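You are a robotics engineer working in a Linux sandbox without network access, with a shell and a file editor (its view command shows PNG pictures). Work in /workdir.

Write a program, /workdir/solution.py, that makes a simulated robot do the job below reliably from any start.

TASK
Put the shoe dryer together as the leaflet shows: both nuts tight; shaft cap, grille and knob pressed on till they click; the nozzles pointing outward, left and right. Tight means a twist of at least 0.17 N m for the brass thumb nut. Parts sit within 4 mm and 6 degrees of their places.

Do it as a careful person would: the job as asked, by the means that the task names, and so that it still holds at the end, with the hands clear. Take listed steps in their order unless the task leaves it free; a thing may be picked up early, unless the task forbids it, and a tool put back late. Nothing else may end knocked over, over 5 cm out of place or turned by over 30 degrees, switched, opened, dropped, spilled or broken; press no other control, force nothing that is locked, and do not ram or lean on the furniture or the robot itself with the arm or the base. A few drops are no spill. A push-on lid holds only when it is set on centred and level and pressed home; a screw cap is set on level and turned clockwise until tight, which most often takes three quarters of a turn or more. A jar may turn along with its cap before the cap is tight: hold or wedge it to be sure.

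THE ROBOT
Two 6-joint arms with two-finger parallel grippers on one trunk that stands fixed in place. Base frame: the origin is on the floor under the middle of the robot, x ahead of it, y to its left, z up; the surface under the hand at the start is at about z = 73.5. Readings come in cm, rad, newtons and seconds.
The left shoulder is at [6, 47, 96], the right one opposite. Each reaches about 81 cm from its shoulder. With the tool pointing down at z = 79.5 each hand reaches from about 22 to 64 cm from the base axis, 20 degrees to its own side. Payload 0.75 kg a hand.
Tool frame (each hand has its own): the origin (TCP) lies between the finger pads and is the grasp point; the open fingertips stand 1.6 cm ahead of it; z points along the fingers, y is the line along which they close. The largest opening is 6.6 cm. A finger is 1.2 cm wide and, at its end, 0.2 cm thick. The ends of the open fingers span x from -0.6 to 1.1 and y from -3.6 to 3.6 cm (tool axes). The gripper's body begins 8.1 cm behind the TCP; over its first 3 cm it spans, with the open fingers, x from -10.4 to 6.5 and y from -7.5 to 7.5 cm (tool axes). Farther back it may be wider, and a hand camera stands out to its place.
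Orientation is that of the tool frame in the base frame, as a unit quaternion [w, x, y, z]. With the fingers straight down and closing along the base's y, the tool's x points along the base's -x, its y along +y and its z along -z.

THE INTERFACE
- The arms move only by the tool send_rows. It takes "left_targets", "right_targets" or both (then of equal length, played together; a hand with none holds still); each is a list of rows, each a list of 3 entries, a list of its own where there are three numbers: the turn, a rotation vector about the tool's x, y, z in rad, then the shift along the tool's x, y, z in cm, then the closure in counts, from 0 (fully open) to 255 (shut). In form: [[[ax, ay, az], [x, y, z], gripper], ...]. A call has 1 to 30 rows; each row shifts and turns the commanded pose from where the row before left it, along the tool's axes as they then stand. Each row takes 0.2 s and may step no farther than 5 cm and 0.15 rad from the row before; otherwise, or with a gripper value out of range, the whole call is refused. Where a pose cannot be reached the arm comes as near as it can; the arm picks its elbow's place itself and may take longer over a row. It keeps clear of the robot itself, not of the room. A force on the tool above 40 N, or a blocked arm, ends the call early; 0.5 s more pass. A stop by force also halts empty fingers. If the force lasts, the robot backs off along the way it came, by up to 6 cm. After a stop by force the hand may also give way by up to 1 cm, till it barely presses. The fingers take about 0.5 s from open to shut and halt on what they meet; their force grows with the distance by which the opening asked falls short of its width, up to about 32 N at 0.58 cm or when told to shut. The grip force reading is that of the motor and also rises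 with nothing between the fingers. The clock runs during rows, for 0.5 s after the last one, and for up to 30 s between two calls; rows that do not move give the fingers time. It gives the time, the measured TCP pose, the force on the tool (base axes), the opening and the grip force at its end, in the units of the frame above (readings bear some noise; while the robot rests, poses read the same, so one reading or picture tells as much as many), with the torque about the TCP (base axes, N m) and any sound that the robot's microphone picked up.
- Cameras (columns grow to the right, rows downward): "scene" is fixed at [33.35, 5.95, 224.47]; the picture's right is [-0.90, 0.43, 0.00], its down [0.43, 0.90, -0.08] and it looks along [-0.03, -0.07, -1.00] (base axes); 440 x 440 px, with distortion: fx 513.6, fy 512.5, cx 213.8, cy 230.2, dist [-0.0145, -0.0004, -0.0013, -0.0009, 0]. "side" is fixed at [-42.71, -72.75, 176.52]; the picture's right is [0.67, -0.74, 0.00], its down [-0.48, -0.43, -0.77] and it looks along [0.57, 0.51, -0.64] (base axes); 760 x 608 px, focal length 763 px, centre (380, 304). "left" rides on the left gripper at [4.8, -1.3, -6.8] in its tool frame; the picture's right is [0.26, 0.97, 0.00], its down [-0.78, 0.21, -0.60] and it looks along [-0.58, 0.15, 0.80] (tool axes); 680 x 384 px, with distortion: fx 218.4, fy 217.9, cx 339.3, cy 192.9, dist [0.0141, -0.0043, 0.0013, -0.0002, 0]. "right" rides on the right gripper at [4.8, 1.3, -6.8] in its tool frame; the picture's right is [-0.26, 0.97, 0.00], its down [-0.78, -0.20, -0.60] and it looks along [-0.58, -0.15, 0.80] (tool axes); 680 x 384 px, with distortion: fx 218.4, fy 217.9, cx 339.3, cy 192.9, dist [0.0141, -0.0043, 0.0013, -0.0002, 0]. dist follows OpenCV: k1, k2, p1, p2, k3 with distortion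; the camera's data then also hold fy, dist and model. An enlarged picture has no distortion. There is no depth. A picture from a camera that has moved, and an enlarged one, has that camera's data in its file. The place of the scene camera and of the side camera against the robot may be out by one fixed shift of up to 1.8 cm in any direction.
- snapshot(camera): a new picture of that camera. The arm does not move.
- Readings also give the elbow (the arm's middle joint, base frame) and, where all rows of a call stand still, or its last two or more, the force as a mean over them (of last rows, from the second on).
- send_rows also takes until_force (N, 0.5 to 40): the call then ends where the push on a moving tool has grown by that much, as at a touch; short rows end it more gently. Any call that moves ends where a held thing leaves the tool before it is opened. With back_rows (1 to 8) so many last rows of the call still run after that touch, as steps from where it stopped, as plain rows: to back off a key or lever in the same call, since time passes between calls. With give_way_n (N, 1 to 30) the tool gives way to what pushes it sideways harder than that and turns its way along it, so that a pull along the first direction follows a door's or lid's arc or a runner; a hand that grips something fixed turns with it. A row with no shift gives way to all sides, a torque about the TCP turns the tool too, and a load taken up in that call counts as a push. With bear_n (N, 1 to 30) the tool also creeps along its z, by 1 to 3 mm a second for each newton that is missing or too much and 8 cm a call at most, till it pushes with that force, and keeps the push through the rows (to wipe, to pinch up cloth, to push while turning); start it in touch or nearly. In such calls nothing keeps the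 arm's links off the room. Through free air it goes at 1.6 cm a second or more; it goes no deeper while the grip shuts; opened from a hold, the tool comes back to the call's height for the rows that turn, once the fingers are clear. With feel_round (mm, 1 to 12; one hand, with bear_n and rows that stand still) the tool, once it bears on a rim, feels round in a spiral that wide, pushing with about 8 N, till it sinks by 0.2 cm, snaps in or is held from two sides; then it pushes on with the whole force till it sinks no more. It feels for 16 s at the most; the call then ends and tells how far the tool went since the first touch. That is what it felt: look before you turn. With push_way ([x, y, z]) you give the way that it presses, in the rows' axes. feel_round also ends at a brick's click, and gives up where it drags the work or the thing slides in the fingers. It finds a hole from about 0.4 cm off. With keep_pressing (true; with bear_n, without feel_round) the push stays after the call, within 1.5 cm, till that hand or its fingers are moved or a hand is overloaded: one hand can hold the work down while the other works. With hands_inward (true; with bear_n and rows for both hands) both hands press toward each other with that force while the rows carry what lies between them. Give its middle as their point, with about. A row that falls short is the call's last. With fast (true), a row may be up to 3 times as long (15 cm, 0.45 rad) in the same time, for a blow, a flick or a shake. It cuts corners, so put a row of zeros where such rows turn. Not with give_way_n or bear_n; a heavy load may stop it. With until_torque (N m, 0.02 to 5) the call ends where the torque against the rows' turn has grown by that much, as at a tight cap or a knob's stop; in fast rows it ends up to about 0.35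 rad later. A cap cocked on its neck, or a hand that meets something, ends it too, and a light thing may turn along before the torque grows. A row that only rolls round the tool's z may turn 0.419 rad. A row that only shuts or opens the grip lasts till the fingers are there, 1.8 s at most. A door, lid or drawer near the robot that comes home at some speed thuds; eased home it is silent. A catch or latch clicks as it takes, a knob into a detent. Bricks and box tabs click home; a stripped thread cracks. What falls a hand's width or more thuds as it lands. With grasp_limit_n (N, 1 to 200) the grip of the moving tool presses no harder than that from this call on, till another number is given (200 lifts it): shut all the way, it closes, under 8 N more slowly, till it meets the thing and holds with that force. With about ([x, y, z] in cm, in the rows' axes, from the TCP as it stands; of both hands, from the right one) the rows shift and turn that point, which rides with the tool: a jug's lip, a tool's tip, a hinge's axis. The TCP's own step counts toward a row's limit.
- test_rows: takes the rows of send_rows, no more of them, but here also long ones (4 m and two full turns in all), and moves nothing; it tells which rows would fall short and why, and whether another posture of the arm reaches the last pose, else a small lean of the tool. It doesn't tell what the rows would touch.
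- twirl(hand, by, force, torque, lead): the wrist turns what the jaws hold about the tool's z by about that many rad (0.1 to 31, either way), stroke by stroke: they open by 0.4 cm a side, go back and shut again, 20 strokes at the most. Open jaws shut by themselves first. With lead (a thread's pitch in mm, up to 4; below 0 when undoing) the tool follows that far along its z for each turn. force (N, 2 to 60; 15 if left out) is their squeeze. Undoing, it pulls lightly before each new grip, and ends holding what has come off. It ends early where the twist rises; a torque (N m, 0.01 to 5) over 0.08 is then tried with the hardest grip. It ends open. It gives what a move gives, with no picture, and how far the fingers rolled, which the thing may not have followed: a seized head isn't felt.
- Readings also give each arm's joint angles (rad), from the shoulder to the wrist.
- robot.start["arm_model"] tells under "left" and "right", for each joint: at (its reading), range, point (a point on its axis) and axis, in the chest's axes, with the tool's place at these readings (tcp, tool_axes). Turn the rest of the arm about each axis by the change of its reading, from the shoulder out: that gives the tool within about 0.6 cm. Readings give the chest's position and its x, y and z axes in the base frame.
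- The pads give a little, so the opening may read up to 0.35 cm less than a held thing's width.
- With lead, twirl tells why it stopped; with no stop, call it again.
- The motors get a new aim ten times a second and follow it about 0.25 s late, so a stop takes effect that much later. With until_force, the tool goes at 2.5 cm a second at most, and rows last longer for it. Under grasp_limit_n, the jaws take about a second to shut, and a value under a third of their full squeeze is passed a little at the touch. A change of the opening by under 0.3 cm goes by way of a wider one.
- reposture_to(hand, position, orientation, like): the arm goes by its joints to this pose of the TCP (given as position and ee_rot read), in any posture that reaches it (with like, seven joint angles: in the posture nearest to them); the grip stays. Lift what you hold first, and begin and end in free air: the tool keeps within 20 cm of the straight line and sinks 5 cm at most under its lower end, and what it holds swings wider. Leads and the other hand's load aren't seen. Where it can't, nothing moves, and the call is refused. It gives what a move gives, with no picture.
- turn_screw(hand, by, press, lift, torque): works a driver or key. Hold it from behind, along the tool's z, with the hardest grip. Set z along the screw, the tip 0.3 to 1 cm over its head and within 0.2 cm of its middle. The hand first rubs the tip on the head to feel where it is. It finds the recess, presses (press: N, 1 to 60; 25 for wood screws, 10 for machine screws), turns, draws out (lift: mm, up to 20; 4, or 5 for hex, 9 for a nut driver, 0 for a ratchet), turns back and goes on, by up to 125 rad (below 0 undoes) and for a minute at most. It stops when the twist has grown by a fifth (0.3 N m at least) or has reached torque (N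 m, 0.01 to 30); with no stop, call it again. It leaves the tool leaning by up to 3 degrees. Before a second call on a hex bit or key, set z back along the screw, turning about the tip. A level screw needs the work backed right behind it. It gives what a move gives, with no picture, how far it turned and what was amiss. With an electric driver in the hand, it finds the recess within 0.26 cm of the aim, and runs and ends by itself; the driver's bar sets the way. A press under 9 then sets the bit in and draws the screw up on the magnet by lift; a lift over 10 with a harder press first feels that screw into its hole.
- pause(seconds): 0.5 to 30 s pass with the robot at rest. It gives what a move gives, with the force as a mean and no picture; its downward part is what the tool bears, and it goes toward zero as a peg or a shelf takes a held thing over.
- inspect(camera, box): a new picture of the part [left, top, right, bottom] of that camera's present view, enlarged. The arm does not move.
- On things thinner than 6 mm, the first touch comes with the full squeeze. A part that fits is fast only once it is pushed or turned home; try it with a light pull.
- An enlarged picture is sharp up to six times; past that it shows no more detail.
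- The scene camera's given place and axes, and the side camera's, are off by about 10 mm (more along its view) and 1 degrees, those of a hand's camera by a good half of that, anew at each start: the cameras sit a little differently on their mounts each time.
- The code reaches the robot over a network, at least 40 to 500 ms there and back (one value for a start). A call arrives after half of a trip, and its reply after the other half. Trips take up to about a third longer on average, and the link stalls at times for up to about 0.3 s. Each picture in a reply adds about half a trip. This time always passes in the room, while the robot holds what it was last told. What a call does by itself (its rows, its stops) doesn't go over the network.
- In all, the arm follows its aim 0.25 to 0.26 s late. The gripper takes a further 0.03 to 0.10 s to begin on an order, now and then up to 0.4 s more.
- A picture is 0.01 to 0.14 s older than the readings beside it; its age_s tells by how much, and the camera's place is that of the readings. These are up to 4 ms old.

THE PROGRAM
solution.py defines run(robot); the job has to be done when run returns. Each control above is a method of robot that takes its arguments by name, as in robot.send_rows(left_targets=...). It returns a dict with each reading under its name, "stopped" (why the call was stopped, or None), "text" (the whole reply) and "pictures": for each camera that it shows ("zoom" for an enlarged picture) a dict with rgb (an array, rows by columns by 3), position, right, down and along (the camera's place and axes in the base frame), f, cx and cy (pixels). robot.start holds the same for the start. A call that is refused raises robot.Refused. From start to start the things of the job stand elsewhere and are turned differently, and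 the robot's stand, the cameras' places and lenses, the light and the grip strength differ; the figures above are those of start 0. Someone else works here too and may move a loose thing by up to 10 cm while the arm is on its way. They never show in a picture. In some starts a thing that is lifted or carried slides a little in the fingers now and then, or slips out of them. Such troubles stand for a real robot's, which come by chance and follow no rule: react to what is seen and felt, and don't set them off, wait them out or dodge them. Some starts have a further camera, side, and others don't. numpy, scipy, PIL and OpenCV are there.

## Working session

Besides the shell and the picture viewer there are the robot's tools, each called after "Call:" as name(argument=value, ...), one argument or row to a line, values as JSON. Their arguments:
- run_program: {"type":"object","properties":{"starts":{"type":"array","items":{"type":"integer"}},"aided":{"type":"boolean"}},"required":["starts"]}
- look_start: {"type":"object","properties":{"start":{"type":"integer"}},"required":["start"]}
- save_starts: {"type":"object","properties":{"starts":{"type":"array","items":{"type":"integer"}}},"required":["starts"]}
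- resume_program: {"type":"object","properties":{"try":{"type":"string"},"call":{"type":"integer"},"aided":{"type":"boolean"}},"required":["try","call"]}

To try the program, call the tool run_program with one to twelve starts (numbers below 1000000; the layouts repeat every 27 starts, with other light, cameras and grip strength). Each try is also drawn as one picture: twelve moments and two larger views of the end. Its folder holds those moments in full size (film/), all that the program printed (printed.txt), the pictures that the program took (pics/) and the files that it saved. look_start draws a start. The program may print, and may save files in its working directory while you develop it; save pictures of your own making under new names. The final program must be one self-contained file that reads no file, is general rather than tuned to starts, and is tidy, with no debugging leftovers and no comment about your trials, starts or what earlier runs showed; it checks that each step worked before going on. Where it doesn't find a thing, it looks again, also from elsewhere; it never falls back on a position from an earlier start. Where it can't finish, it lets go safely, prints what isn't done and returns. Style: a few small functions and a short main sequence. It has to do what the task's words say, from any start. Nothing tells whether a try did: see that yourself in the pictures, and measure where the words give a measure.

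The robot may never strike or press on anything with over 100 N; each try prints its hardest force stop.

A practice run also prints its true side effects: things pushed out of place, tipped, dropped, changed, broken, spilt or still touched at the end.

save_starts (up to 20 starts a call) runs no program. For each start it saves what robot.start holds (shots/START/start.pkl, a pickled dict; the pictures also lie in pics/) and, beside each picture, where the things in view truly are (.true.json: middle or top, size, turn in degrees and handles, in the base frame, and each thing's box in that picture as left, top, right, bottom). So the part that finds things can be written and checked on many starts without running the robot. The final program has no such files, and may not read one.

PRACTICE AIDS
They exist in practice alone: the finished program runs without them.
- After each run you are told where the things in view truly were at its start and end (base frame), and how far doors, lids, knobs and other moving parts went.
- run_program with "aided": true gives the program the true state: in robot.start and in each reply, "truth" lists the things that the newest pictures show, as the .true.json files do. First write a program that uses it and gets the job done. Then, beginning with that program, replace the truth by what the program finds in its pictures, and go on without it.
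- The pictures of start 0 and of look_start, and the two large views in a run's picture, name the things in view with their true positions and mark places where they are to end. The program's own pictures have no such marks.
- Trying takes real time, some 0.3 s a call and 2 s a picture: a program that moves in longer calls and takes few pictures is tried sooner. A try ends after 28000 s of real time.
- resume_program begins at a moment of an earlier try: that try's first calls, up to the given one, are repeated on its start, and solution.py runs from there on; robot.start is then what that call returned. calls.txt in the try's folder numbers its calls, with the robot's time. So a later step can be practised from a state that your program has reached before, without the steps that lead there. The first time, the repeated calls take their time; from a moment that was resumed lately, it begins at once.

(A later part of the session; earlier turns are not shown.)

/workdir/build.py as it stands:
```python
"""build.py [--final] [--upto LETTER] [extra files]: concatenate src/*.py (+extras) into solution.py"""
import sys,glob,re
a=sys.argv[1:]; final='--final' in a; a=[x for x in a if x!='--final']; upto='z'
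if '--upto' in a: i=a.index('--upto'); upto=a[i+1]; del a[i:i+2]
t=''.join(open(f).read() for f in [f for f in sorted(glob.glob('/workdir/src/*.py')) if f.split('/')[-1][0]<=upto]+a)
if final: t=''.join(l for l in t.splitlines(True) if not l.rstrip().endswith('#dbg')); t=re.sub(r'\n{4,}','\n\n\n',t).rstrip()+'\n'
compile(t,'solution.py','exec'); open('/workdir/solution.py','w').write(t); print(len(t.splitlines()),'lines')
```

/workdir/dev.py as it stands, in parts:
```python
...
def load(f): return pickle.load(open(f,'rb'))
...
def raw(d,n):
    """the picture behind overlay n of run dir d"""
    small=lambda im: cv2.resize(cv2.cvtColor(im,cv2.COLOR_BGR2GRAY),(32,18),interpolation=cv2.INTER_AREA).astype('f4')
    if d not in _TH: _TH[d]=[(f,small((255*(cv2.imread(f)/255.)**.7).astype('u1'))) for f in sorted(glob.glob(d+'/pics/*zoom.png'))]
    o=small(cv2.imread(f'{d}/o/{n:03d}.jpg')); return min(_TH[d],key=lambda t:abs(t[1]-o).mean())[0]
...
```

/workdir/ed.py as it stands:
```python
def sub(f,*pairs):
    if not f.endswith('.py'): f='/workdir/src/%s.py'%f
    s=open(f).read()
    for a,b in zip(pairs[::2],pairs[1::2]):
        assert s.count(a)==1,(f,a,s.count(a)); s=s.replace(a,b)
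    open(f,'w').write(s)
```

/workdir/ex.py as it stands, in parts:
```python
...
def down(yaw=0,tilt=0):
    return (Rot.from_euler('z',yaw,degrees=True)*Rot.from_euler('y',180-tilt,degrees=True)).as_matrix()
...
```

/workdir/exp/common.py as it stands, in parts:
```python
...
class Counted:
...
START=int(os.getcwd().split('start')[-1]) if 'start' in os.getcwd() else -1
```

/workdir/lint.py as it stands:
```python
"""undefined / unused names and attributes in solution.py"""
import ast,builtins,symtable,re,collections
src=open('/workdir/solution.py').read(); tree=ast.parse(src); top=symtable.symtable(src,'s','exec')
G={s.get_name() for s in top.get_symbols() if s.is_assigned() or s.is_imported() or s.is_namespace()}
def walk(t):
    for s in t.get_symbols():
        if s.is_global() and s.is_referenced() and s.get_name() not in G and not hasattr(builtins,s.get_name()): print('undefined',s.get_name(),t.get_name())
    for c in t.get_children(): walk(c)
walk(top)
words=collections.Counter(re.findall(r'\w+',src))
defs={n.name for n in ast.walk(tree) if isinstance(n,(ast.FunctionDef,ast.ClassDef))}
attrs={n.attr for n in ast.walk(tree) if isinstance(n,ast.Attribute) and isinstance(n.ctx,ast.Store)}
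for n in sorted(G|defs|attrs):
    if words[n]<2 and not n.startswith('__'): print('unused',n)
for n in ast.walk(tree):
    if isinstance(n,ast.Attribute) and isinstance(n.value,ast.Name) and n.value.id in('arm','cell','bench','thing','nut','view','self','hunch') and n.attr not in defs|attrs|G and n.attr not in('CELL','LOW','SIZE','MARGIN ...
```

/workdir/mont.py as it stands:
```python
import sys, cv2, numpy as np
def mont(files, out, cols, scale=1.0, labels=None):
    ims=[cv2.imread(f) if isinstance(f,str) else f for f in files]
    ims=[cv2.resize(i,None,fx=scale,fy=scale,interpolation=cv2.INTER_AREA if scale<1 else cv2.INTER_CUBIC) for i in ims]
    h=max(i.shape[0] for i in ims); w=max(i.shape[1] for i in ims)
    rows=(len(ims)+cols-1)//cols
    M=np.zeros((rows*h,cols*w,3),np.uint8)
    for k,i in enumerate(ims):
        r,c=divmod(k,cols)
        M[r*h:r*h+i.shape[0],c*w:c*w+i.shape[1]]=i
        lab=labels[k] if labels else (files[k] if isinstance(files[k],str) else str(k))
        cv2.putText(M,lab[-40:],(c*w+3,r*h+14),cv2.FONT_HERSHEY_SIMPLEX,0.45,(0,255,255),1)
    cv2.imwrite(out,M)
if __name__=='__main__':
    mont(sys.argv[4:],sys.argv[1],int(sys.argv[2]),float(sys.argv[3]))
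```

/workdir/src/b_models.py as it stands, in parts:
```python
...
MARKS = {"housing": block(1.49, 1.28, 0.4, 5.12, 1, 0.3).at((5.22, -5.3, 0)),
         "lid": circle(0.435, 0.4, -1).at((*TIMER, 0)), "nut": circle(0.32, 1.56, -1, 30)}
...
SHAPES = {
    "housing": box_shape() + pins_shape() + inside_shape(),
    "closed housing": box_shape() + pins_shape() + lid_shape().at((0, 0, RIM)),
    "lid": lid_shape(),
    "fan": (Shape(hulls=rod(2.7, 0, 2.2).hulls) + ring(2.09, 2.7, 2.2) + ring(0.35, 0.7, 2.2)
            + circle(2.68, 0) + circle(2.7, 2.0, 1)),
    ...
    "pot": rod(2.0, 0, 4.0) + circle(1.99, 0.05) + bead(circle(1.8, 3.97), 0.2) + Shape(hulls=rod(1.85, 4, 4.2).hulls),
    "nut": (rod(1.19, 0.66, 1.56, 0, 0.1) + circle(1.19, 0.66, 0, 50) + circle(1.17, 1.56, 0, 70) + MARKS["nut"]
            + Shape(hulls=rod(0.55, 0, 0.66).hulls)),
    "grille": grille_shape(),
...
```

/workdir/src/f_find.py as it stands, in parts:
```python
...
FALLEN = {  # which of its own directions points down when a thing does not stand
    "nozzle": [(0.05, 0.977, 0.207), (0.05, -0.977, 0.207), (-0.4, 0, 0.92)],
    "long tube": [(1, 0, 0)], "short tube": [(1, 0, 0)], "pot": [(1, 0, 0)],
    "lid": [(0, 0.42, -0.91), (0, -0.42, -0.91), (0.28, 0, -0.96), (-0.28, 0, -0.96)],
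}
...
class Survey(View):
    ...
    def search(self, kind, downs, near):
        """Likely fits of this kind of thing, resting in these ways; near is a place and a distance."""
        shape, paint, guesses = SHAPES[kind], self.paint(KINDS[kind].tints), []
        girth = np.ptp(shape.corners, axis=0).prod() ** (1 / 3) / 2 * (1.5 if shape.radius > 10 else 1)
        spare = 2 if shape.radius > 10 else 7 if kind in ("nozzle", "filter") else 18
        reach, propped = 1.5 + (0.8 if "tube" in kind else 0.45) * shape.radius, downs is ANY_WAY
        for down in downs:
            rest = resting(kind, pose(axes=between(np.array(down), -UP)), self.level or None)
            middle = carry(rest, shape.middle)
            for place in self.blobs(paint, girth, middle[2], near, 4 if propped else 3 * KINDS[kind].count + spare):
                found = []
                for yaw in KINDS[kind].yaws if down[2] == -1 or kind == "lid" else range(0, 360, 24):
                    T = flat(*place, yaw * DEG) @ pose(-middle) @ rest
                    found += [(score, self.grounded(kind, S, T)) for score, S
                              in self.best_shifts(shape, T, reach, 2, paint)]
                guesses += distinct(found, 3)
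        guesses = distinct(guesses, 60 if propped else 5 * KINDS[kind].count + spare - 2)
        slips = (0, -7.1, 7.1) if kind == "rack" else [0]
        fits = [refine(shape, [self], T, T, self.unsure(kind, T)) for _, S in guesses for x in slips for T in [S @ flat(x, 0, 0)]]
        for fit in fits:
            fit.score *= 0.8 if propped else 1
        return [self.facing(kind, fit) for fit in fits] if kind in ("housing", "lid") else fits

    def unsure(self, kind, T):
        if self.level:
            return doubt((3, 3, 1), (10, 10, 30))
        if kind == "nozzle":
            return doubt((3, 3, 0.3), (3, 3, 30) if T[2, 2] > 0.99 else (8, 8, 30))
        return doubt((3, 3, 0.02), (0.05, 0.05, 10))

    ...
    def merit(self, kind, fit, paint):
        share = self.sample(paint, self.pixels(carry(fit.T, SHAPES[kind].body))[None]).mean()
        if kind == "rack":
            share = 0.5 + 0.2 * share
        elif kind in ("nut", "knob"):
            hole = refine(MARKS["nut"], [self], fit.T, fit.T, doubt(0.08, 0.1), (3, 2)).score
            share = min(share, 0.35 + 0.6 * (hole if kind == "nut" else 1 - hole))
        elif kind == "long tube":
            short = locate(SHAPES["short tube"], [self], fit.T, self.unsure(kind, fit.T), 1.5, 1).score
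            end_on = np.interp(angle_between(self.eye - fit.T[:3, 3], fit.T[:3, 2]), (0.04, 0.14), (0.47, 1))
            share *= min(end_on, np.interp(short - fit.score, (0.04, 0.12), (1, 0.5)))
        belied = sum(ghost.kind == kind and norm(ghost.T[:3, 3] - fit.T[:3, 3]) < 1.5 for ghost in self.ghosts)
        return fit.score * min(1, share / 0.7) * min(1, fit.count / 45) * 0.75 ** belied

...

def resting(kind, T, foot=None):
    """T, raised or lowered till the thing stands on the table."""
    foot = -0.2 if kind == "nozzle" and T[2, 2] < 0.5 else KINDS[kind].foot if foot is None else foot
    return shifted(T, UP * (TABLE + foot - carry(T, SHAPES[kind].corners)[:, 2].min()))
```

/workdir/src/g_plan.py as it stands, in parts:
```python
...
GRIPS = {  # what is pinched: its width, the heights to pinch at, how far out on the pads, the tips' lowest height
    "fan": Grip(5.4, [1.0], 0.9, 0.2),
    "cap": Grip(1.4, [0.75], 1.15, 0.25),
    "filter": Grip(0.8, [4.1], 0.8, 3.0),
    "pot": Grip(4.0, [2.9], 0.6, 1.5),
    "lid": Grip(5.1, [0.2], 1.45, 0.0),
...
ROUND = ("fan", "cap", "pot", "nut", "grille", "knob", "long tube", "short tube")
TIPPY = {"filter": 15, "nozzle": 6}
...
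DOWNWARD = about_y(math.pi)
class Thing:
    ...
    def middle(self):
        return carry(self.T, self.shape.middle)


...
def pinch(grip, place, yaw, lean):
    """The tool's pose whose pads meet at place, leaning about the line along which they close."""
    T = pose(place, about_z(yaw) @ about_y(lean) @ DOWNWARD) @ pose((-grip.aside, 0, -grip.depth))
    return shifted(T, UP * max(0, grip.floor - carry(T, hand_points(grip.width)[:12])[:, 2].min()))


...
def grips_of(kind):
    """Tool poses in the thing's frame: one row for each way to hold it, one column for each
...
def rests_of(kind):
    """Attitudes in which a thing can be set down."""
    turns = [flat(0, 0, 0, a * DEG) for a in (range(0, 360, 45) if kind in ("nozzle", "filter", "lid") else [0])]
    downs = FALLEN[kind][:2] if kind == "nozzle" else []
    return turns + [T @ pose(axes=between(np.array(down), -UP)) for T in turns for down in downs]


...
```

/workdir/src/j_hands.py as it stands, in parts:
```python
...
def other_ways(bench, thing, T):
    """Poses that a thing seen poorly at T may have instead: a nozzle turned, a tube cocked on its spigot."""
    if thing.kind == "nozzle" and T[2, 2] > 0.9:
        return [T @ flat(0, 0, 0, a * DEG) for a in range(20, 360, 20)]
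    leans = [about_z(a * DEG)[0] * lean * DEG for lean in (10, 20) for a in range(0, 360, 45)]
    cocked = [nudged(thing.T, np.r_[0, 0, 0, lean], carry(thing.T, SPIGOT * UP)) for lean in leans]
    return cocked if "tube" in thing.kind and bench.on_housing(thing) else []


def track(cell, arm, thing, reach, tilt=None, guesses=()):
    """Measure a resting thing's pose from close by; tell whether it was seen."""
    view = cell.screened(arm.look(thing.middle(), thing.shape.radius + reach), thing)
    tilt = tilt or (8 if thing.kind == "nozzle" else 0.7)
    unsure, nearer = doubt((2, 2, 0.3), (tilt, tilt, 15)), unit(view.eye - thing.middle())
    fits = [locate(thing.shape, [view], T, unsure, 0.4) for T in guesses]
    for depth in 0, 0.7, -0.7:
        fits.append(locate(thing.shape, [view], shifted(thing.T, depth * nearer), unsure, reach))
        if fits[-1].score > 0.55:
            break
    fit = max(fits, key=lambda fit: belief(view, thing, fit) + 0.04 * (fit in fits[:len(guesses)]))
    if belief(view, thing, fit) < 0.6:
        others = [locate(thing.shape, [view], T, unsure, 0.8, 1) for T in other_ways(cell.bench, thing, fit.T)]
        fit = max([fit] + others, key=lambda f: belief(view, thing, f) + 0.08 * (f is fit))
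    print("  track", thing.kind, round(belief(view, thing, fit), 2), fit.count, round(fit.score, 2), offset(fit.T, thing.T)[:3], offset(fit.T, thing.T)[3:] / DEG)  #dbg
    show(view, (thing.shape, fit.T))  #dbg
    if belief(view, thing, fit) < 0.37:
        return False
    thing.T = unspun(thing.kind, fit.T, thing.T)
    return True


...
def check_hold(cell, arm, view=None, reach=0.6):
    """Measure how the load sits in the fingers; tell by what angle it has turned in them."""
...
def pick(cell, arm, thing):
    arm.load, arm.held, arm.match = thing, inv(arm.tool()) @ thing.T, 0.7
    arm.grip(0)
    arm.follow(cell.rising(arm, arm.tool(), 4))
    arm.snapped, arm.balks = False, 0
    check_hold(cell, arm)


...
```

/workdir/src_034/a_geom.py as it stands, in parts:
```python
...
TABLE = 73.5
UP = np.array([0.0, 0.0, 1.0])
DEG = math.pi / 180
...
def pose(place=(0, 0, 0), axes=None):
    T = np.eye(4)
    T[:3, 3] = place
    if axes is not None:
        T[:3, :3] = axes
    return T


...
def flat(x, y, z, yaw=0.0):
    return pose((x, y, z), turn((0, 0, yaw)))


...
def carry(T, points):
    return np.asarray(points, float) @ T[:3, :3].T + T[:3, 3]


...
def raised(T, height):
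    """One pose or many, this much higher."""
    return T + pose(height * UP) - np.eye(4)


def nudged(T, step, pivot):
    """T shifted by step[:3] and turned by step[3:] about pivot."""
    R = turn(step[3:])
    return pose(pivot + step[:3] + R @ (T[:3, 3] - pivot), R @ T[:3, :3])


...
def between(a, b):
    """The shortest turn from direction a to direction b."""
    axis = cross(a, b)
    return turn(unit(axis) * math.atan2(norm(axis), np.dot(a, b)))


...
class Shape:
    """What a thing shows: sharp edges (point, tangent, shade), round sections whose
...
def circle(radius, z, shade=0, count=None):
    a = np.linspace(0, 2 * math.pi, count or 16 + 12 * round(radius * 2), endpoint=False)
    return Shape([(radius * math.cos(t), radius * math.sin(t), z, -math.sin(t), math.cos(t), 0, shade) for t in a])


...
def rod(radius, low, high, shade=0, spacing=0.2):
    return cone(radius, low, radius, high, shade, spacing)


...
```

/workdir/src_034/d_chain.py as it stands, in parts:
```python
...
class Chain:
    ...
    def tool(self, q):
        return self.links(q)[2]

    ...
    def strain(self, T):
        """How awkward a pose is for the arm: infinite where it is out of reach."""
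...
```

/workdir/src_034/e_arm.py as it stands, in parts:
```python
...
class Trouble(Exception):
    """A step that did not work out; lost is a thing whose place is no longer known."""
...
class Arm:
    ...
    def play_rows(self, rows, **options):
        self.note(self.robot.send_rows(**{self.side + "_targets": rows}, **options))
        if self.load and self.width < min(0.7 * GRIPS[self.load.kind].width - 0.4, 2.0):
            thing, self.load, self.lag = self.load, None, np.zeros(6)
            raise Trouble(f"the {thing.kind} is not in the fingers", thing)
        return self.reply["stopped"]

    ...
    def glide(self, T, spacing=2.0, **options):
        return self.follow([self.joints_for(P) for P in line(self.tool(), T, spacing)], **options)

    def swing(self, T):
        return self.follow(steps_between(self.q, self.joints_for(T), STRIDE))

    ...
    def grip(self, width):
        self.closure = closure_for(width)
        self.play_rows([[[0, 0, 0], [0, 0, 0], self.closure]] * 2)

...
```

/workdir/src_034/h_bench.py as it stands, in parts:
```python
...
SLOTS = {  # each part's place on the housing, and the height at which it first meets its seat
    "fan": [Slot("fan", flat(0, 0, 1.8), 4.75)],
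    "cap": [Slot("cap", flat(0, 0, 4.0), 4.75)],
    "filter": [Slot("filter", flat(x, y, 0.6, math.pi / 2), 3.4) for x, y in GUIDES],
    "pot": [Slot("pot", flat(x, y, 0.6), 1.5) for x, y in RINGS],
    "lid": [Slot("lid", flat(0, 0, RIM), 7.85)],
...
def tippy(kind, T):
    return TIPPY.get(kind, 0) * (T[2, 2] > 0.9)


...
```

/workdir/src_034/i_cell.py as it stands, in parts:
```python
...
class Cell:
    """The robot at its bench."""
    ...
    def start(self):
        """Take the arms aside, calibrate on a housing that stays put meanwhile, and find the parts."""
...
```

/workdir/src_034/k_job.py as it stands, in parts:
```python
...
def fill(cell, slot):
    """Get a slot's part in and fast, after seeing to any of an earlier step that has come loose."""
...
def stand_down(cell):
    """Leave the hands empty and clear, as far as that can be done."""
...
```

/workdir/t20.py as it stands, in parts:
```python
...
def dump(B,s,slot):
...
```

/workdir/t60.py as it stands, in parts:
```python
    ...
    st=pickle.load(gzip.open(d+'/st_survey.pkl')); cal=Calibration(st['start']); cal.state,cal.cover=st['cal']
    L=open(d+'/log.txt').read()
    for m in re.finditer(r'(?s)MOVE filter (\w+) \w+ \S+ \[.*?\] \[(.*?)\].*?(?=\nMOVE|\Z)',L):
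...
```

View /workdir/v/a.png

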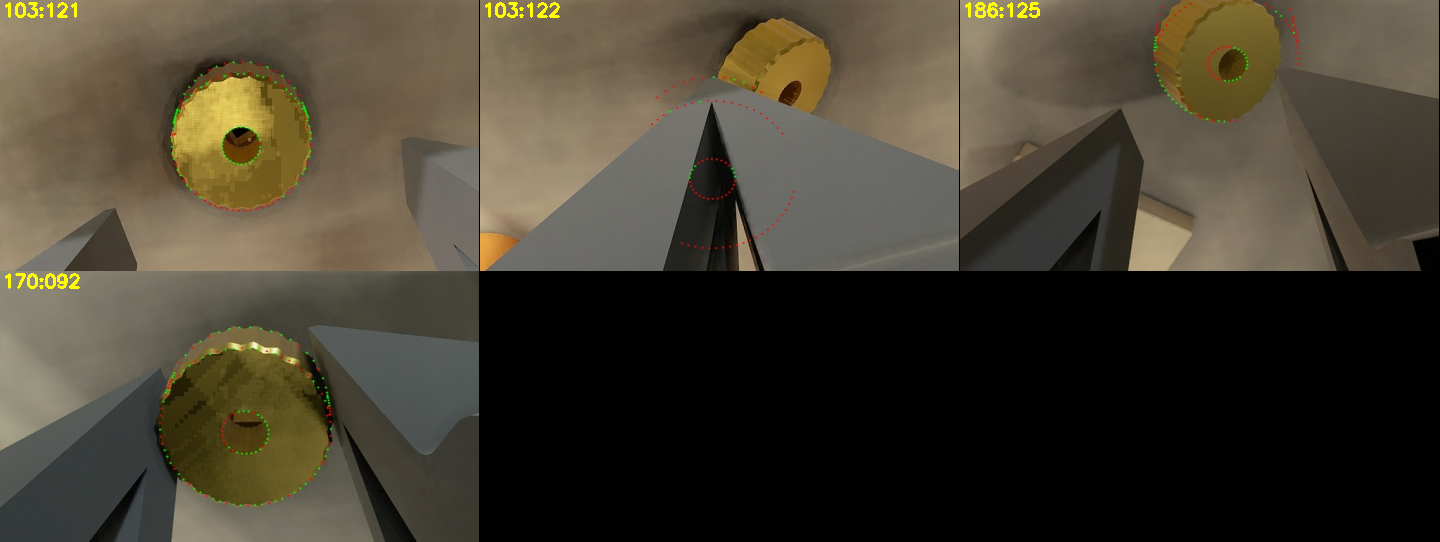

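```bash
cd /workdir && rm -f v/a.png && cat > t66.py <<'EOF'
from dev import *
ims=[];out=[]
for d in ('runs/034_start103','runs/034_start170','runs/034_start186'):
    L=open(d+'/log.txt').read(); L=L[L.index('Trouble: the nut is not in'):]; L=L.split('FINAL nut')[0] if '103' not in d else L
    for m in re.finditer(r'(track nut|hold) (\S+) .*\n +\[o(\d+)',L):
        if m.group(1)=='hold' and out and out[-1][1]=='hold': continue
        n=int(m.group(3)); f=raw(d,n); out.append((d,m.group(1),n,f)); im=(255*(cv2.imread(f)/255.)**.7).astype('u1')[:,148:532].copy()
        im=cv2.resize(im,(160,160),interpolation=cv2.INTER_AREA); cv2.putText(im,'%s %d %s%s'%(d[-3:],n,m.group(1)[0],m.group(2)),(2,14),0,.5,(0,255,255),1); ims.append(im)
pickle.dump(out,open('v/nuts.pkl','wb'))
while len(ims)%9: ims.append(ims[0]*0)
cv2.imwrite('v/a.png',np.vstack([np.hstack(ims[i:i+9]) for i in range(0,len(ims),9)]))
EOF
python t66.py; cat exp/inj.py
```

```text
import time
T0=time.time()
def last_truth(name):
    for n in sorted(TRUTH,reverse=True):
        for t in TRUTH[n]:
            if t['name']==name: return n,np.array(t['centre']),t.get('tilt',0),t.get('yaw')
DROPS=[]
_travel=Cell.travel
def travel(self,arm,T):
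    if not (arm.load and DROPS and arm.load.kind==DROPS[0][0]): return _travel(self,arm,T)
    kind,part=DROPS.pop(0); follow=arm.follow
    arm.follow=lambda path,**o: follow(path[:max(1,round(part*len(path)))],**o)
    try: _travel(self,arm,T)
    finally: del arm.follow
    thing,arm.load=arm.load,None
    print('INJECT',kind,part,thing.middle())
    arm.grip(6.6); arm.grip(0)
    raise Trouble(f"the {kind} is not in the fingers",thing)
Cell.travel=travel
_recover=recover
def recover(cell,lost,slot):
    _recover(cell,lost,slot)
    print('TRUE lid',last_truth('dryer lid'),[(t.middle(),round(angle_between(t.T[:3,2],UP)/DEG,1),round(yaw_of(t.T)/DEG)) for t in cell.bench.all('lid')])
@logged
def run(robot):
    global STUB_COST
    cell=Cell(Counted(robot)); cell.start(); bring_in_reach(cell)
    for k in ('fan','cap','filter','pot'): del SLOTS[k]
    if START in (74,78): STUB_COST=-8; drawbacks.cache_clear()
    else: DROPS.extend(('lid',p) for p in {65:(0.5,0.6),67:(0.45,0.7,0.8),57:(0.6,0.5,0.9),61:(0.7,1.0)}[START])
    try: fill(cell,SLOTS['lid'][0])
    finally: stand_down(cell)
```

View /workdir/v/a.png

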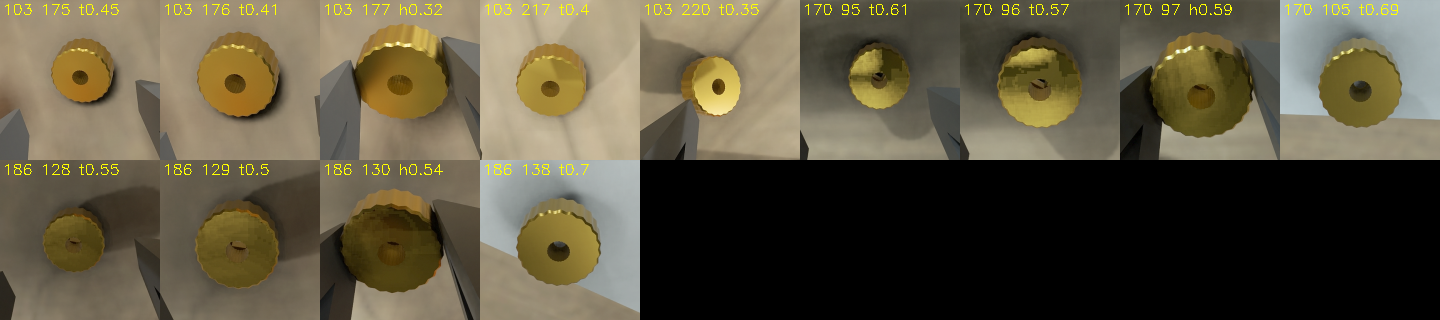

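```bash
cd /workdir && python - <<'EOF'
from ed import sub
sub('b_models','''+ MARKS["nut"]
            + Shape(hulls=rod(0.55, 0, 0.66).hulls)),''','''+ MARKS["nut"]
            + rod(0.55, 0, 0.66) + circle(0.55, 0, 0, 30) + circle(0.32, 0, -1, 30)),''')
sub('f_find','''"pot": [(1, 0, 0)],
''','''"pot": [(1, 0, 0)], "cap": [(1, 0, 0)], "knob": [(1, 0, 0)],
    "nut": [(0.72, 0, -0.695), (1, 0, 0), (0.001, 0, 1)],
''','''        elif kind in ("nut", "knob"):
''','''        elif kind in ("nut", "knob") and fit.T[2, 2] > 0.9:
''')
sub('g_plan','''    if kind == "nozzle":
        grips += [pinch(grip, places[0], yaw, a * DEG) for yaw in yaws[::2]''','''    if kind == "nut":
        grips += [pose((0, 0, 1.56), DOWNWARD) @ pinch(grip, (0, 0, 0.45), 0, lean) for lean in np.r_[leans[:-1], -leans[1:-1]]]
    elif kind == "nozzle":
        grips += [pinch(grip, places[0], yaw, a * DEG) for yaw in yaws[::2]''','''    turns = [flat(0, 0, 0, a * DEG) for a in (range(0, 360, 45) if kind in ("nozzle", "filter", "lid") else [0])]
    downs = FALLEN[kind][:2] if kind == "nozzle" else []
    return turns + [T @ pose(axes=between(np.array(down), -UP)) for T in turns for down in downs]
''','''    turns = [flat(0, 0, 0, a * DEG) for a in range(0, 360, 45)]
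    downs = FALLEN[kind][:2] if kind in ("nozzle", "nut") else []
    return turns[:1 if kind in ROUND else None] + [T @ tipped(down) for T in turns for down in downs]
''')
sub('f_find','resting(kind, pose(axes=between(np.array(down), -UP)), self.level or None)','resting(kind, tipped(down), self.level or None)',
'''def resting(kind, T, foot=None):''','''def tipped(down):
    """The attitude in which this direction of a thing points down."""
    return pose(axes=between(np.array(down), -UP))


def resting(kind, T, foot=None):''')
sub('h_bench','''    return TIPPY.get(kind, 0) * (T[2, 2] > 0.9)''','''    """A cost for setting a thing down so that it may topple or roll."""
    return TIPPY.get(kind, 0) if T[2, 2] > 0.9 else 4 * (kind == "nut")''')
sub('j_hands','''a nozzle turned, a tube cocked on its spigot."""
''','''a nozzle turned, a small part
    toppled, a tube cocked on its spigot."""
    if thing.shape.radius < 2 and not thing.slot:
        foot = carry(thing.T, thing.shape.corners)[:, 2].min() - TABLE
        ways = [np.eye(4)] + [flat(0, 0, 0, a * DEG) @ tipped(down) for down in FALLEN[thing.kind] for a in range(0, 360, 30)]
        return [resting(thing.kind, pose(carry(T, thing.shape.middle)) @ S @ pose(-thing.shape.middle), foot) for S in ways]
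''','''    tilt = tilt or (8 if thing.kind == "nozzle" else 0.7)''','''    tilt = tilt or (8 if thing.kind == "nozzle" else 0.7 if thing.T[2, 2] > 0.9 else 2)''',
'''    arm.snapped, arm.balks = False, 0
    check_hold(cell, arm)''','''    arm.snapped, arm.balks = False, 0
    check_hold(cell, arm)''')
sub('e_arm','self.width < min(0.7 * GRIPS[self.load.kind].width - 0.4, 2.0)','self.width < min(0.8 * GRIPS[self.load.kind].width - 0.45, 2.0)')
EOF
python - <<'EOF'
from dev import *
for k in SHAPES: print(k,round(SHAPES[k].radius,2),end='; ')
print(); G=grips_of('nut')[:,0]; print(np.degrees(np.arccos(-G[:,2,2])).round())
EOF
cat > exp/inj2.py <<'EOF'
import time
T0=time.time()
DROPS=[]
_pick=pick
def pick(cell,arm,thing):
    _pick(cell,arm,thing)
    if DROPS and DROPS[0][0]==thing.kind and thing.T[2,2]>.9:
        kind,h,lean=DROPS.pop(0); tool=arm.tool()
        Ts=np.array([raised(nudged(tool,np.r_[0,0,0,s*lean*DEG*tool[:3,1]],thing.middle()),h) for s in(1,-1)])
        arm.glide(raised(tool,h)); arm.swing(Ts[arm.chain.strain(Ts).argmin()])
        arm.load=None; print('INJECT',kind,h,lean,thing.middle(),thing.T[:3,2])
        arm.grip(4); arm.grip(0)
        raise Trouble(f"the {kind} is not in the fingers",thing)
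def tighten(cell,nut): nut.fast=True
@logged
def run(robot):
    cell=Cell(Counted(robot)); cell.start()
    for k in ('fan','cap','filter','pot','lid'): del SLOTS[k]
    DROPS.extend({0:[('nut',2,30),('nut',6,60)],1:[('nut',3,40),('nut',8,75)],2:[('nut',1,22),('nut',9,90)]}[START%3])
    try:
        d=list(DROPS)
        for slot,x in zip(SLOTS['nut'],d): DROPS[:]=[x]; fill(cell,slot)
    finally: stand_down(cell)
EOF
python build.py exp/common.py exp/inj2.py && python lint.py
```

```text
housing 15.63; closed housing 15.75; lid 15.5; fan 2.92; cap 1.03; filter 4.02; pot 2.9; nut 1.42; grille 2.86; knob 1.38; long tube 7.3; short tube 4.44; nozzle 4.86; rack 12.87; stand 4.81; 
[  0.   7.  15.  22.  30.  37.  44.  50.  57.  65.  75.  90.   7.  15.  22.  30.  37.  44.  50.  57.  65.  75.  90. 180. 173. 165. 158. 150. 143. 136. 130. 123. 115. 105. 173. 165. 158. 150. 143.
 136. 130. 123. 115. 105.]
2652 lines
unused brief
unused restore
```

Call:
run_program(
  starts=[189,191,194,195,196,208],
  aided=true,
)

```text
start 189: the program ran to its end; ended at 310 s after 265 calls; force stops 0; side effects: none; picture: runs/035_start189/film.png
truly, at the start (base frame, cm): dryer housing middle [41.8, -4.6, 77.5], turned -83.0 degrees; yellow fan wheel middle [27.2, -5.1, 74.6], turned -95.0 degrees; blue filter middle [26.5, 39.0, 76.5], turned -4.0 degrees; green charcoal pot middle [34.5, 23.5, 75.6], turned -85.0 degrees; blue filter middle [26.2, 34.6, 76.5], turned -4.0 degrees; green charcoal pot middle [26.1, 21.5, 75.6], turned 157.0 degrees; dryer lid middle [48.9, 26.8, 74.8], turned -86.0 degrees; long air tube middle [60.8, -31.9, 80.6], turned 93.0 degrees; orange nozzle middle [42.1, -23.0, 77.9], turned 180.0 degrees; long air tube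 middle [54.6, -23.8, 80.6], turned -57.0 degrees; orange nozzle middle [34.3, -25.0, 77.1], turned -85.0 degrees; short air tube middle [26.4, -28.9, 77.6], turned -129.0 degrees; orange nozzle middle [32.4, -44.1, 77.1], turned 130.0 degrees; short air tube middle [61.6, -14.4, 77.6], turned 8.0 degrees; orange nozzle middle [59.3, -48.9, 77.1], turned 171.0 degrees; red shaft cap middle [31.1, 18.8, 74.2], turned 100.0 degrees
truly, at the end (base frame, cm): dryer housing middle [41.8, -4.6, 77.5], turned -82.0 degrees; yellow fan wheel middle [27.2, -5.1, 74.6], turned -95.0 degrees; blue filter middle [26.5, 39.0, 76.5], turned -4.0 degrees; green charcoal pot middle [37.4, 15.0, 75.6], turned -79.0 degrees; blue filter middle [26.2, 34.6, 76.5], turned -4.0 degrees; green charcoal pot middle [26.1, 21.5, 75.6], turned 157.0 degrees; dryer lid middle [48.9, 26.8, 74.8], turned -86.0 degrees; long air tube middle [60.8, -31.9, 80.6], turned 93.0 degrees; orange nozzle middle [42.1, -23.0, 77.9], turned 180.0 degrees; long air tube middle [54.6, -23.8, 80.6], turned -57.0 degrees; orange nozzle middle [34.3, -25.0, 77.1], turned -85.0 degrees; short air tube middle [26.4, -28.9, 77.6], turned -129.0 degrees; orange nozzle middle [32.4, -44.1, 77.1], turned 130.0 degrees; short air tube middle [61.6, -14.4, 77.6], turned 8.0 degrees; orange nozzle middle [59.3, -48.9, 77.1], turned 171.0 degrees; red shaft cap middle [31.1, 18.8, 74.2], turned 100.0 degrees

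start 191: the program ran to its end; ended at 270 s after 189 calls; force stops 0; side effects: none; picture: runs/035_start191/film.png
truly, at the start (base frame, cm): dryer housing middle [44.0, 6.5, 77.5], turned -90.0 degrees; yellow fan wheel middle [58.0, 1.8, 74.6], turned -73.0 degrees; blue filter middle [34.5, 37.1, 76.5], turned -31.0 degrees; green charcoal pot middle [29.4, -0.1, 75.6], turned -158.0 degrees; blue filter middle [32.2, 33.3, 76.5], turned -31.0 degrees; green charcoal pot middle [23.1, 18.3, 75.6], turned 163.0 degrees; dryer lid middle [55.6, 38.6, 74.8], turned -89.0 degrees; long air tube middle [30.3, -24.8, 80.6], turned 1.0 degrees; orange nozzle middle [46.5, -11.9, 77.9], turned -145.0 degrees; long air tube middle [66.8, -11.3, 80.6], turned 71.0 degrees; orange nozzle middle [53.2, -16.5, 77.1], turned -80.0 degrees; short air tube middle [60.6, -19.4, 77.6], turned -16.0 degrees; orange nozzle middle [53.5, -25.7, 77.1], turned -64.0 degrees; short air tube middle [35.9, -16.1, 77.6], turned 123.0 degrees; orange nozzle middle [49.9, -42.3, 77.1], turned -108.0 degrees; red shaft cap middle [32.9, 24.0, 74.2], turned -63.0 degrees
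truly, at the end (base frame, cm): dryer housing middle [44.0, 6.5, 77.5], turned -90.0 degrees; yellow fan wheel middle [58.0, 1.8, 74.6], turned -73.0 degrees; blue filter middle [34.5, 37.1, 76.5], turned -31.0 degrees; green charcoal pot middle [29.4, -0.1, 75.6], turned -158.0 degrees; blue filter middle [31.3, 33.8, 76.5], turned -31.0 degrees; green charcoal pot middle [23.1, 18.3, 75.6], turned 163.0 degrees; dryer lid middle [55.6, 38.6, 74.8], turned -89.0 degrees; long air tube middle [30.3, -24.8, 80.6], turned 1.0 degrees; orange nozzle middle [46.5, -11.9, 77.9], turned -145.0 degrees; long air tube middle [66.8, -11.3, 80.6], turned 71.0 degrees; orange nozzle middle [53.2, -16.5, 77.1], turned -80.0 degrees; short air tube middle [60.6, -19.4, 77.6], turned -16.0 degrees; orange nozzle middle [53.5, -25.7, 77.1], turned -64.0 degrees; short air tube middle [35.9, -16.1, 77.6], turned 123.0 degrees; orange nozzle middle [49.9, -42.3, 77.1], turned -108.0 degrees; red shaft cap middle [32.9, 24.0, 74.2], turned -63.0 degrees

start 194: the program ran to its end; ended at 2981 s after 3094 calls; force stops 0; side effects: none; picture: runs/035_start194/film.png
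truly, at the start (base frame, cm): dryer housing middle [46.2, -1.8, 77.5], turned -86.0 degrees; yellow fan wheel middle [30.8, 4.6, 74.6], turned 13.0 degrees; blue filter middle [30.6, 28.6, 76.5], turned 1.0 degrees; green charcoal pot middle [34.7, 42.9, 75.6], turned 114.0 degrees; blue filter middle [30.7, 24.2, 76.5], turned 1.0 degrees; green charcoal pot middle [38.6, 17.0, 75.6], turned -168.0 degrees; dryer lid middle [50.5, 30.4, 74.8], turned 91.0 degrees; long air tube middle [31.1, -37.7, 80.6], turned 84.0 degrees; orange nozzle middle [57.7, -19.7, 77.9], turned 171.0 degrees; long air tube middle [43.3, -51.0, 80.6], turned -164.0 degrees; orange nozzle middle [42.2, -34.4, 77.1], turned -102.0 degrees; short air tube middle [30.9, -16.1, 77.6], turned 161.0 degrees; orange nozzle middle [43.7, -42.7, 77.1], turned 31.0 degrees; short air tube middle [31.9, -27.0, 77.6], turned 26.0 degrees; orange nozzle middle [54.4, -40.4, 77.9], turned 171.0 degrees; red shaft cap middle [58.7, 5.2, 74.2], turned 151.0 degrees
truly, at the end (base frame, cm): dryer housing middle [46.2, -1.8, 77.5], turned -86.0 degrees; yellow fan wheel middle [30.8, 4.6, 74.6], turned 13.0 degrees; blue filter middle [30.6, 28.6, 76.5], turned 1.0 degrees; green charcoal pot middle [34.7, 42.9, 75.6], turned 114.0 degrees; blue filter middle [30.7, 24.2, 76.5], turned 1.0 degrees; green charcoal pot middle [38.6, 17.0, 75.6], turned -168.0 degrees; dryer lid middle [50.5, 30.4, 74.8], turned 91.0 degrees; long air tube middle [31.1, -37.7, 80.6], turned 84.0 degrees; orange nozzle middle [57.7, -19.7, 77.9], turned 171.0 degrees; long air tube middle [43.3, -51.0, 80.6], turned -164.0 degrees; orange nozzle middle [42.2, -34.4, 77.1], turned -102.0 degrees; short air tube middle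 [30.9, -16.1, 77.6], turned 161.0 degrees; orange nozzle middle [43.7, -42.7, 77.1], turned 31.0 degrees; short air tube middle [31.9, -27.0, 77.6], turned 26.0 degrees; orange nozzle middle [54.4, -40.4, 77.9], turned 171.0 degrees; red shaft cap middle [58.7, 5.2, 74.2], turned 151.0 degrees

start 195: the program ran to its end; ended at 271 s after 199 calls; force stops 0; side effects: none; picture: runs/035_start195/film.png
truly, at the start (base frame, cm): dryer housing middle [44.0, 1.5, 77.5], turned -90.0 degrees; yellow fan wheel middle [26.2, 14.9, 74.6], turned 82.0 degrees; blue filter middle [30.2, 41.4, 76.5], turned -15.0 degrees; green charcoal pot middle [27.5, 2.4, 75.6], turned -58.0 degrees; blue filter middle [29.1, 37.2, 76.5], turned -15.0 degrees; green charcoal pot middle [34.1, 21.6, 75.6], turned -165.0 degrees; dryer lid middle [50.6, 34.9, 74.8], turned -92.0 degrees; long air tube middle [56.7, -17.8, 80.6], turned 94.0 degrees; orange nozzle middle [34.5, -16.5, 77.1], turned 162.0 degrees; long air tube middle [52.4, -25.9, 80.6], turned -149.0 degrees; orange nozzle middle [43.2, -23.3, 77.9], turned -52.0 degrees; short air tube middle [30.2, -6.9, 77.6], turned -105.0 degrees; orange nozzle middle [34.8, -40.2, 77.1], turned -100.0 degrees; short air tube middle [56.2, 1.0, 77.6], turned 105.0 degrees; orange nozzle middle [56.3, -42.9, 77.1], turned 152.0 degrees; red shaft cap middle [56.4, 17.6, 74.2], turned -141.0 degrees
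truly, at the end (base frame, cm): dryer housing middle [44.0, 1.5, 77.5], turned -90.0 degrees; yellow fan wheel middle [26.2, 14.9, 74.6], turned 82.0 degrees; blue filter middle [30.2, 41.4, 76.5], turned -15.0 degrees; green charcoal pot middle [27.5, 2.4, 75.6], turned -58.0 degrees; blue filter middle [29.1, 37.2, 76.5], turned -15.0 degrees; green charcoal pot middle [34.1, 21.6, 75.6], turned -165.0 degrees; dryer lid middle [50.6, 34.9, 74.8], turned -92.0 degrees; long air tube middle [56.7, -17.8, 80.6], turned 94.0 degrees; orange nozzle middle [34.5, -16.5, 77.1], turned 162.0 degrees; long air tube middle [52.4, -25.9, 80.6], turned -149.0 degrees; orange nozzle middle [43.2, -23.3, 77.9], turned -52.0 degrees; short air tube middle [30.2, -6.9, 77.6], turned -105.0 degrees; orange nozzle middle [34.8, -40.2, 77.1], turned -100.0 degrees; short air tube middle [56.2, 1.0, 77.6], turned 105.0 degrees; orange nozzle middle [56.3, -42.9, 77.1], turned 152.0 degrees; red shaft cap middle [56.4, 17.6, 74.2], turned -141.0 degrees

start 196: the program ran to its end; ended at 240 s after 164 calls; force stops 0; side effects: none; picture: runs/035_start196/film.png
truly, at the start (base frame, cm): dryer housing middle [42.5, 1.0, 77.5], turned -79.0 degrees; yellow fan wheel middle [35.4, 23.2, 74.6], turned 174.0 degrees; blue filter middle [33.7, 43.5, 76.5], turned 11.0 degrees; green charcoal pot middle [34.0, 31.6, 75.6], turned -108.0 degrees; blue filter middle [34.6, 39.2, 76.5], turned 11.0 degrees; green charcoal pot middle [27.4, 26.6, 75.6], turned -81.0 degrees; dryer lid middle [49.8, 36.3, 74.8], turned 93.0 degrees; long air tube middle [36.4, -23.9, 80.6], turned -15.0 degrees; orange nozzle middle [59.2, -16.3, 77.1], turned 59.0 degrees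; long air tube middle [27.4, -26.9, 80.6], turned -169.0 degrees; orange nozzle middle [69.9, -16.5, 77.1], turned 154.0 degrees; short air tube middle [68.6, -24.7, 77.6], turned -23.0 degrees; orange nozzle middle [44.5, -35.1, 77.9], turned -13.0 degrees; short air tube middle [58.5, 0.4, 77.6], turned 128.0 degrees; orange nozzle middle [63.6, -37.2, 77.1], turned 146.0 degrees; red shaft cap middle [49.0, -21.2, 74.2], turned 5.0 degrees
truly, at the end (base frame, cm): dryer housing middle [42.4, 1.0, 77.5], turned -80.0 degrees; yellow fan wheel middle [35.4, 23.2, 74.6], turned 174.0 degrees; blue filter middle [33.7, 43.5, 76.5], turned 11.0 degrees; green charcoal pot middle [34.0, 31.6, 75.6], turned -108.0 degrees; blue filter middle [34.6, 39.2, 76.5], turned 11.0 degrees; green charcoal pot middle [27.4, 26.6, 75.6], turned -81.0 degrees; dryer lid middle [49.8, 36.3, 74.8], turned 93.0 degrees; long air tube middle [36.4, -23.9, 80.6], turned -15.0 degrees; orange nozzle middle [59.2, -16.3, 77.1], turned 59.0 degrees; long air tube middle [27.4, -26.9, 80.6], turned -169.0 degrees; orange nozzle middle [69.9, -16.5, 77.1], turned 154.0 degrees; short air tube middle [68.6, -24.7, 77.6], turned -23.0 degrees; orange nozzle middle [44.5, -35.1, 77.9], turned -13.0 degrees; short air tube middle [58.5, 0.4, 77.6], turned 128.0 degrees; orange nozzle middle [63.6, -37.2, 77.1], turned 146.0 degrees; red shaft cap middle [49.0, -21.2, 74.2], turned 5.0 degrees

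start 208: the program ran to its end; ended at 372 s after 218 calls; force stops 0; side effects: none; picture: runs/035_start208/film.png
truly, at the start (base frame, cm): dryer housing middle [39.0, 6.5, 77.5], turned -90.0 degrees; yellow fan wheel middle [22.0, 19.4, 74.6], turned 95.0 degrees; blue filter middle [23.8, 40.2, 76.5], turned 3.0 degrees; green charcoal pot middle [22.0, 50.1, 75.6], turned 126.0 degrees; blue filter middle [24.0, 35.8, 76.5], turned 3.0 degrees; green charcoal pot middle [54.5, 6.5, 75.6], turned -73.0 degrees; dryer lid middle [42.3, 38.9, 74.8], turned -71.0 degrees; long air tube middle [50.2, -23.3, 80.6], turned 29.0 degrees; orange nozzle middle [53.0, -17.9, 75.0], turned -11.0 degrees; long air tube middle [21.3, -23.0, 80.6], turned 34.0 degrees; orange nozzle middle [37.3, -18.6, 77.9], turned 176.0 degrees; short air tube middle [28.6, -30.4, 77.6], turned -152.0 degrees; orange nozzle middle [36.8, -25.6, 77.9], turned 176.0 degrees; short air tube middle [56.2, -10.5, 77.6], turned -103.0 degrees; orange nozzle middle [46.2, -39.9, 77.1], turned -20.0 degrees; red shaft cap middle [20.3, -5.8, 74.2], turned 94.0 degrees
truly, at the end (base frame, cm): dryer housing middle [39.0, 6.6, 77.5], turned -90.0 degrees; yellow fan wheel middle [22.0, 19.4, 74.6], turned 95.0 degrees; blue filter middle [23.8, 40.2, 76.5], turned 3.0 degrees; green charcoal pot middle [22.0, 50.1, 75.6], turned 126.0 degrees; blue filter middle [24.0, 35.8, 76.5], turned 3.0 degrees; green charcoal pot middle [54.5, 6.5, 75.6], turned -73.0 degrees; dryer lid middle [42.3, 38.9, 74.8], turned -71.0 degrees; long air tube middle [50.2, -23.3, 80.6], turned 29.0 degrees; orange nozzle middle [53.0, -17.9, 75.0], turned -11.0 degrees; long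 air tube middle [21.3, -23.0, 80.6], turned 34.0 degrees; orange nozzle middle [37.3, -18.6, 77.9], turned 176.0 degrees; short air tube middle [28.6, -30.4, 77.6], turned -152.0 degrees; orange nozzle middle [36.8, -25.6, 77.9], turned 176.0 degrees; short air tube middle [56.2, -10.5, 77.6], turned -103.0 degrees; orange nozzle middle [46.2, -39.9, 77.1], turned -20.0 degrees; red shaft cap middle [20.3, -5.8, 74.2], turned 94.0 degrees
```

```bash
cd /workdir && for d in runs/035_start*; do echo == $d; sed -n '/INJECT/,$p' $d/log.txt | grep "^Trouble\|^INJECT\|^MOVE\|found nut\|track nut\|FINAL\|== done\|Error" | cut -c1-105 | awk '/track nut/{if(t++>0)next} !/track nut/{t=0} {print}' | head -${N:-17}; done
```

```text
== runs/035_start189
INJECT nut 2 30 [25.86 10.81 80.34] [-0.35 -0.38  0.86]
Trouble: the nut is not in the fingers
  found nut 0.82 [26.29 11.16 73.5 ] 1.0
MOVE nut left True 4.7 [26.42 11.26 75.59] [-0.4  -0.29 -0.87] [47.08 -3.81 80.7 ]
  track nut 0.72 157 0.72 [ 0.15  0.17 -0.01] [ 0.32 -0.42  0.02]
  FINAL nut False [-0.17  0.31  0.12  0.91  1.17 -0.  ]
== done nut call 110 cpu 12 wall 83
MOVE nut left True 4.2 [54.14  8.86 75.34] [ 0.25 -0.05 -0.97] [35.8  -5.16 80.7 ]
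  track nut 0.73 141 0.73 [-0.08  0.11 -0.06] [-0.04  0.02 -0.  ]
INJECT nut 6 60 [54.62  8.89 84.08] [-0.86  0.16  0.49]
Trouble: the nut is not in the fingers
  found nut 0.48 [44.33 59.77 73.9 ] 0.69
MOVE nut left True 4.9 [43.98 59.23 75.56] [ 0.09  0.13 -0.99] [35.8  -5.16 80.7 ]
  track nut 0.26 177 0.26 [-1.49 -0.7   0.8 ] [48.12 10.36 85.55]
Trouble: the nut is not where it was
  found nut 0.46 [29.92 56.72 73.9 ] 0.69
MOVE nut left True 3.2 [30.28 55.81 75.54] [-0.19  0.49 -0.85] [35.8  -5.16 80.7 ]
== runs/035_start191
INJECT nut 1 22 [40.45 31.57 79.41] [ 0.37 -0.09  0.93]
Trouble: the nut is not in the fingers
  found nut 0.43 [36.55 32.08 73.5 ] 1.0
MOVE nut left True 3.1 [25.51 12.45 75.34] [-0.21  0.15 -0.97] [49.79  6.97 80.7 ]
  track nut 0.73 141 0.73 [-0.01  0.07  0.02] [ 0.08 -0.18 -0.  ]
  FINAL nut False [ 0.03 -0.08  0.12 -0.94 -1.45  0.  ]
== done nut call 102 cpu 17 wall 93
MOVE nut left True 6.3 [36.79 31.91 75.45] [ 0.  0. -1.] [38.62  6.78 80.7 ]
  track nut 0.52 120 0.52 [ 0.07  0.25 -0.22] [0.14 0.18 0.02]
INJECT nut 9 90 [35.78 33.85 85.58] [ 0.76 -0.55  0.35]
Trouble: the nut is not in the fingers
  found nut 0.51 [37.6 32.  73.9] 0.69
MOVE nut left True 6.5 [37.03 33.19 75.51] [-0.12 -0.29 -0.95] [38.62  6.78 80.7 ]
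  track nut 0.59 158 0.59 [ 0.12 -0.06  0.38] [0.3  0.15 1.61]
Trouble: the nut is not in the fingers
  found nut 0.74 [37.76 32.27 73.5 ] 1.0
MOVE nut left True 4.6 [38.17 31.97 75.34] [-0.21  0.15 -0.97] [38.62  6.78 80.7 ]
== runs/035_start194
INJECT nut 1 22 [ 33.86 -10.7   78.4 ] [ 0.22 -0.31  0.92]
Trouble: the nut is not in the fingers
  found nut 0.75 [27.58 -4.79 73.5 ] 1.0
MOVE nut left True 4.2 [27.63 -4.64 75.59] [-0.15 -0.48 -0.87] [51.76 -1.18 80.7 ]
  track nut 0.67 158 0.67 [ 0.23 -0.13 -0.15] [ 0.26 -0.14 -0.09]
Trouble: the nut does not go in
  track nut 0.63 154 0.63 [ 0.03 -0.07  0.08] [-0.05  0.38 -1.02]
  found nut 0.77 [33.27 12.15 73.5 ] 1.0
MOVE nut left True 5.0 [32.81 11.64 75.21] [ 0.33  0.37 -0.87] [51.63 -1.05 80.7 ]
  track nut 0.76 140 0.76 [ 0.04  0.1  -0.09] [-0.04 -0.1  -0.  ]
Trouble: the nut does not go in
  track nut 0.76 116 0.76 [ 0.15 -0.17 -0.03] [-0.1  -0.11 -0.2 ]
MOVE nut left True 4.7 [36.88 34.59 75.22] [-0.6  0.  -0.8] [51.72 -0.98 80.7 ]
  track nut 0.79 143 0.79 [ 0.06 -0.01  0.  ] [ 0.04 -0.19 -0.67]
Trouble: the nut does not go in
  track nut 0.74 142 0.74 [ 0.1  -0.05  0.01] [-0.07  0.07 -0.21]
MOVE nut left True 7.5 [36.75 34.21 75.12] [-0.55  0.24 -0.8 ] [51.73 -1.1  80.7 ]
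== runs/035_start195
INJECT nut 2 30 [ 26.82 -26.72  80.63] [-0.34  0.39  0.86]
Trouble: the nut is not in the fingers
  found nut 0.75 [ 26.71 -26.78  73.5 ] 1.0
MOVE nut right True 4.6 [ 27.34 -27.06  75.21] [-0.46  0.2  -0.87] [50.09  1.72 80.7 ]
  track nut 0.74 140 0.74 [ 0.48 -0.25 -0.  ] [ 0.02  0.09 -0.  ]
  FINAL nut False [-0.01 -0.03  0.22 -0.13  0.05  0.  ]
== done nut call 98 cpu 13 wall 86
Trouble: there is no way to get at the part
Trouble: there is no way to get at the part
Trouble: there is no way to get at the part
  found nut 0.71 [56.92  6.99 73.5 ] 1.0
Trouble: there is no way to get at the part
Trouble: there is no way to get at the part
Trouble: there is no way to get at the part
  found nut 0.7 [56.92  6.99 73.5 ] 1.0
Trouble: there is no way to get at the part
Trouble: there is no way to get at the part
== runs/035_start196
INJECT nut 3 40 [ 55.09 -29.45  81.35] [ 0.32 -0.58  0.75]
Trouble: the nut is not in the fingers
  found nut 0.71 [ 54.72 -28.88  73.5 ] 1.0
MOVE nut right True 3.9 [ 54.61 -28.76  75.59] [ 0.33 -0.37 -0.87] [48.4   2.55 80.7 ]
  track nut 0.61 158 0.61 [-0.22 -0.08  0.11] [0.34 0.2  2.69]
  FINAL nut False [-0.3  -0.23  0.1  -0.23  1.13  0.  ]
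== done nut call 142 cpu 13 wall 113
MOVE nut left True 7.5 [57.94  7.13 75.59] [ 0.33 -0.37 -0.87] [37.24  0.55 80.7 ]
  track nut 0.64 157 0.64 [-0.23  0.26  0.14] [ 0.22  0.37 -0.38]
INJECT nut 8 75 [45.91 17.18 83.76] [ 0.54 -0.66  0.53]
Trouble: the nut is not in the fingers
  track nut 0.24 144 0.24 [-0.77  0.52 -0.73] [-0.04  0.02  0.  ]
KeyError: 'lid'
== runs/035_start208
INJECT nut 3 40 [51.85 15.23 81.48] [-0.66 -0.    0.75]
Trouble: the nut is not in the fingers
  found nut 0.45 [40.26 63.3  73.9 ] 0.69
MOVE nut left True 4.5 [39.61 62.18 75.53] [ 0.08  0.14 -0.99] [44.88  6.27 80.7 ]
  track nut 0.35 111 0.35 [-1.23 -3.37 -0.2 ] [-47.61 -27.78 112.35]
Trouble: the nut is not where it was
MOVE nut right True 11.7 [55.65 -3.54 75.12] [ 0.6 -0.  -0.8] [44.88  6.27 80.7 ]
  track nut 0.68 143 0.68 [-0.16 -0.29  0.09] [-0.09  0.05 -0.  ]
  FINAL nut False [-0.06 -0.01  0.01  0.01 -0.36  0.  ]
== done nut call 111 cpu 18 wall 108
  found nut 0.47 [51.99 14.1  74.69] -0.0
MOVE nut left False 16.2 [51.41 13.62 75.59] [-0.2  -0.16 -0.97] [55.3  49.1  74.69]
  track nut 0.48 164 0.48 [ 0.51 -0.21  0.34] [-0.35  0.45 -0.55]
Trouble: the fingers do not get round the nut
MOVE nut left False 14.7 [51.91 13.39 75.75] [-0.01 -0.01 -1.  ] [55.3 49.1 73.9]
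  track nut 0.55 167 0.55 [-0.34 -0.24  0.14] [-0.52  0.65  0.09]
MOVE nut left True 3.7 [56.69 49.82 75.59] [-0.01 -0.03 -1.  ] [33.69  6.41 80.7 ]
```

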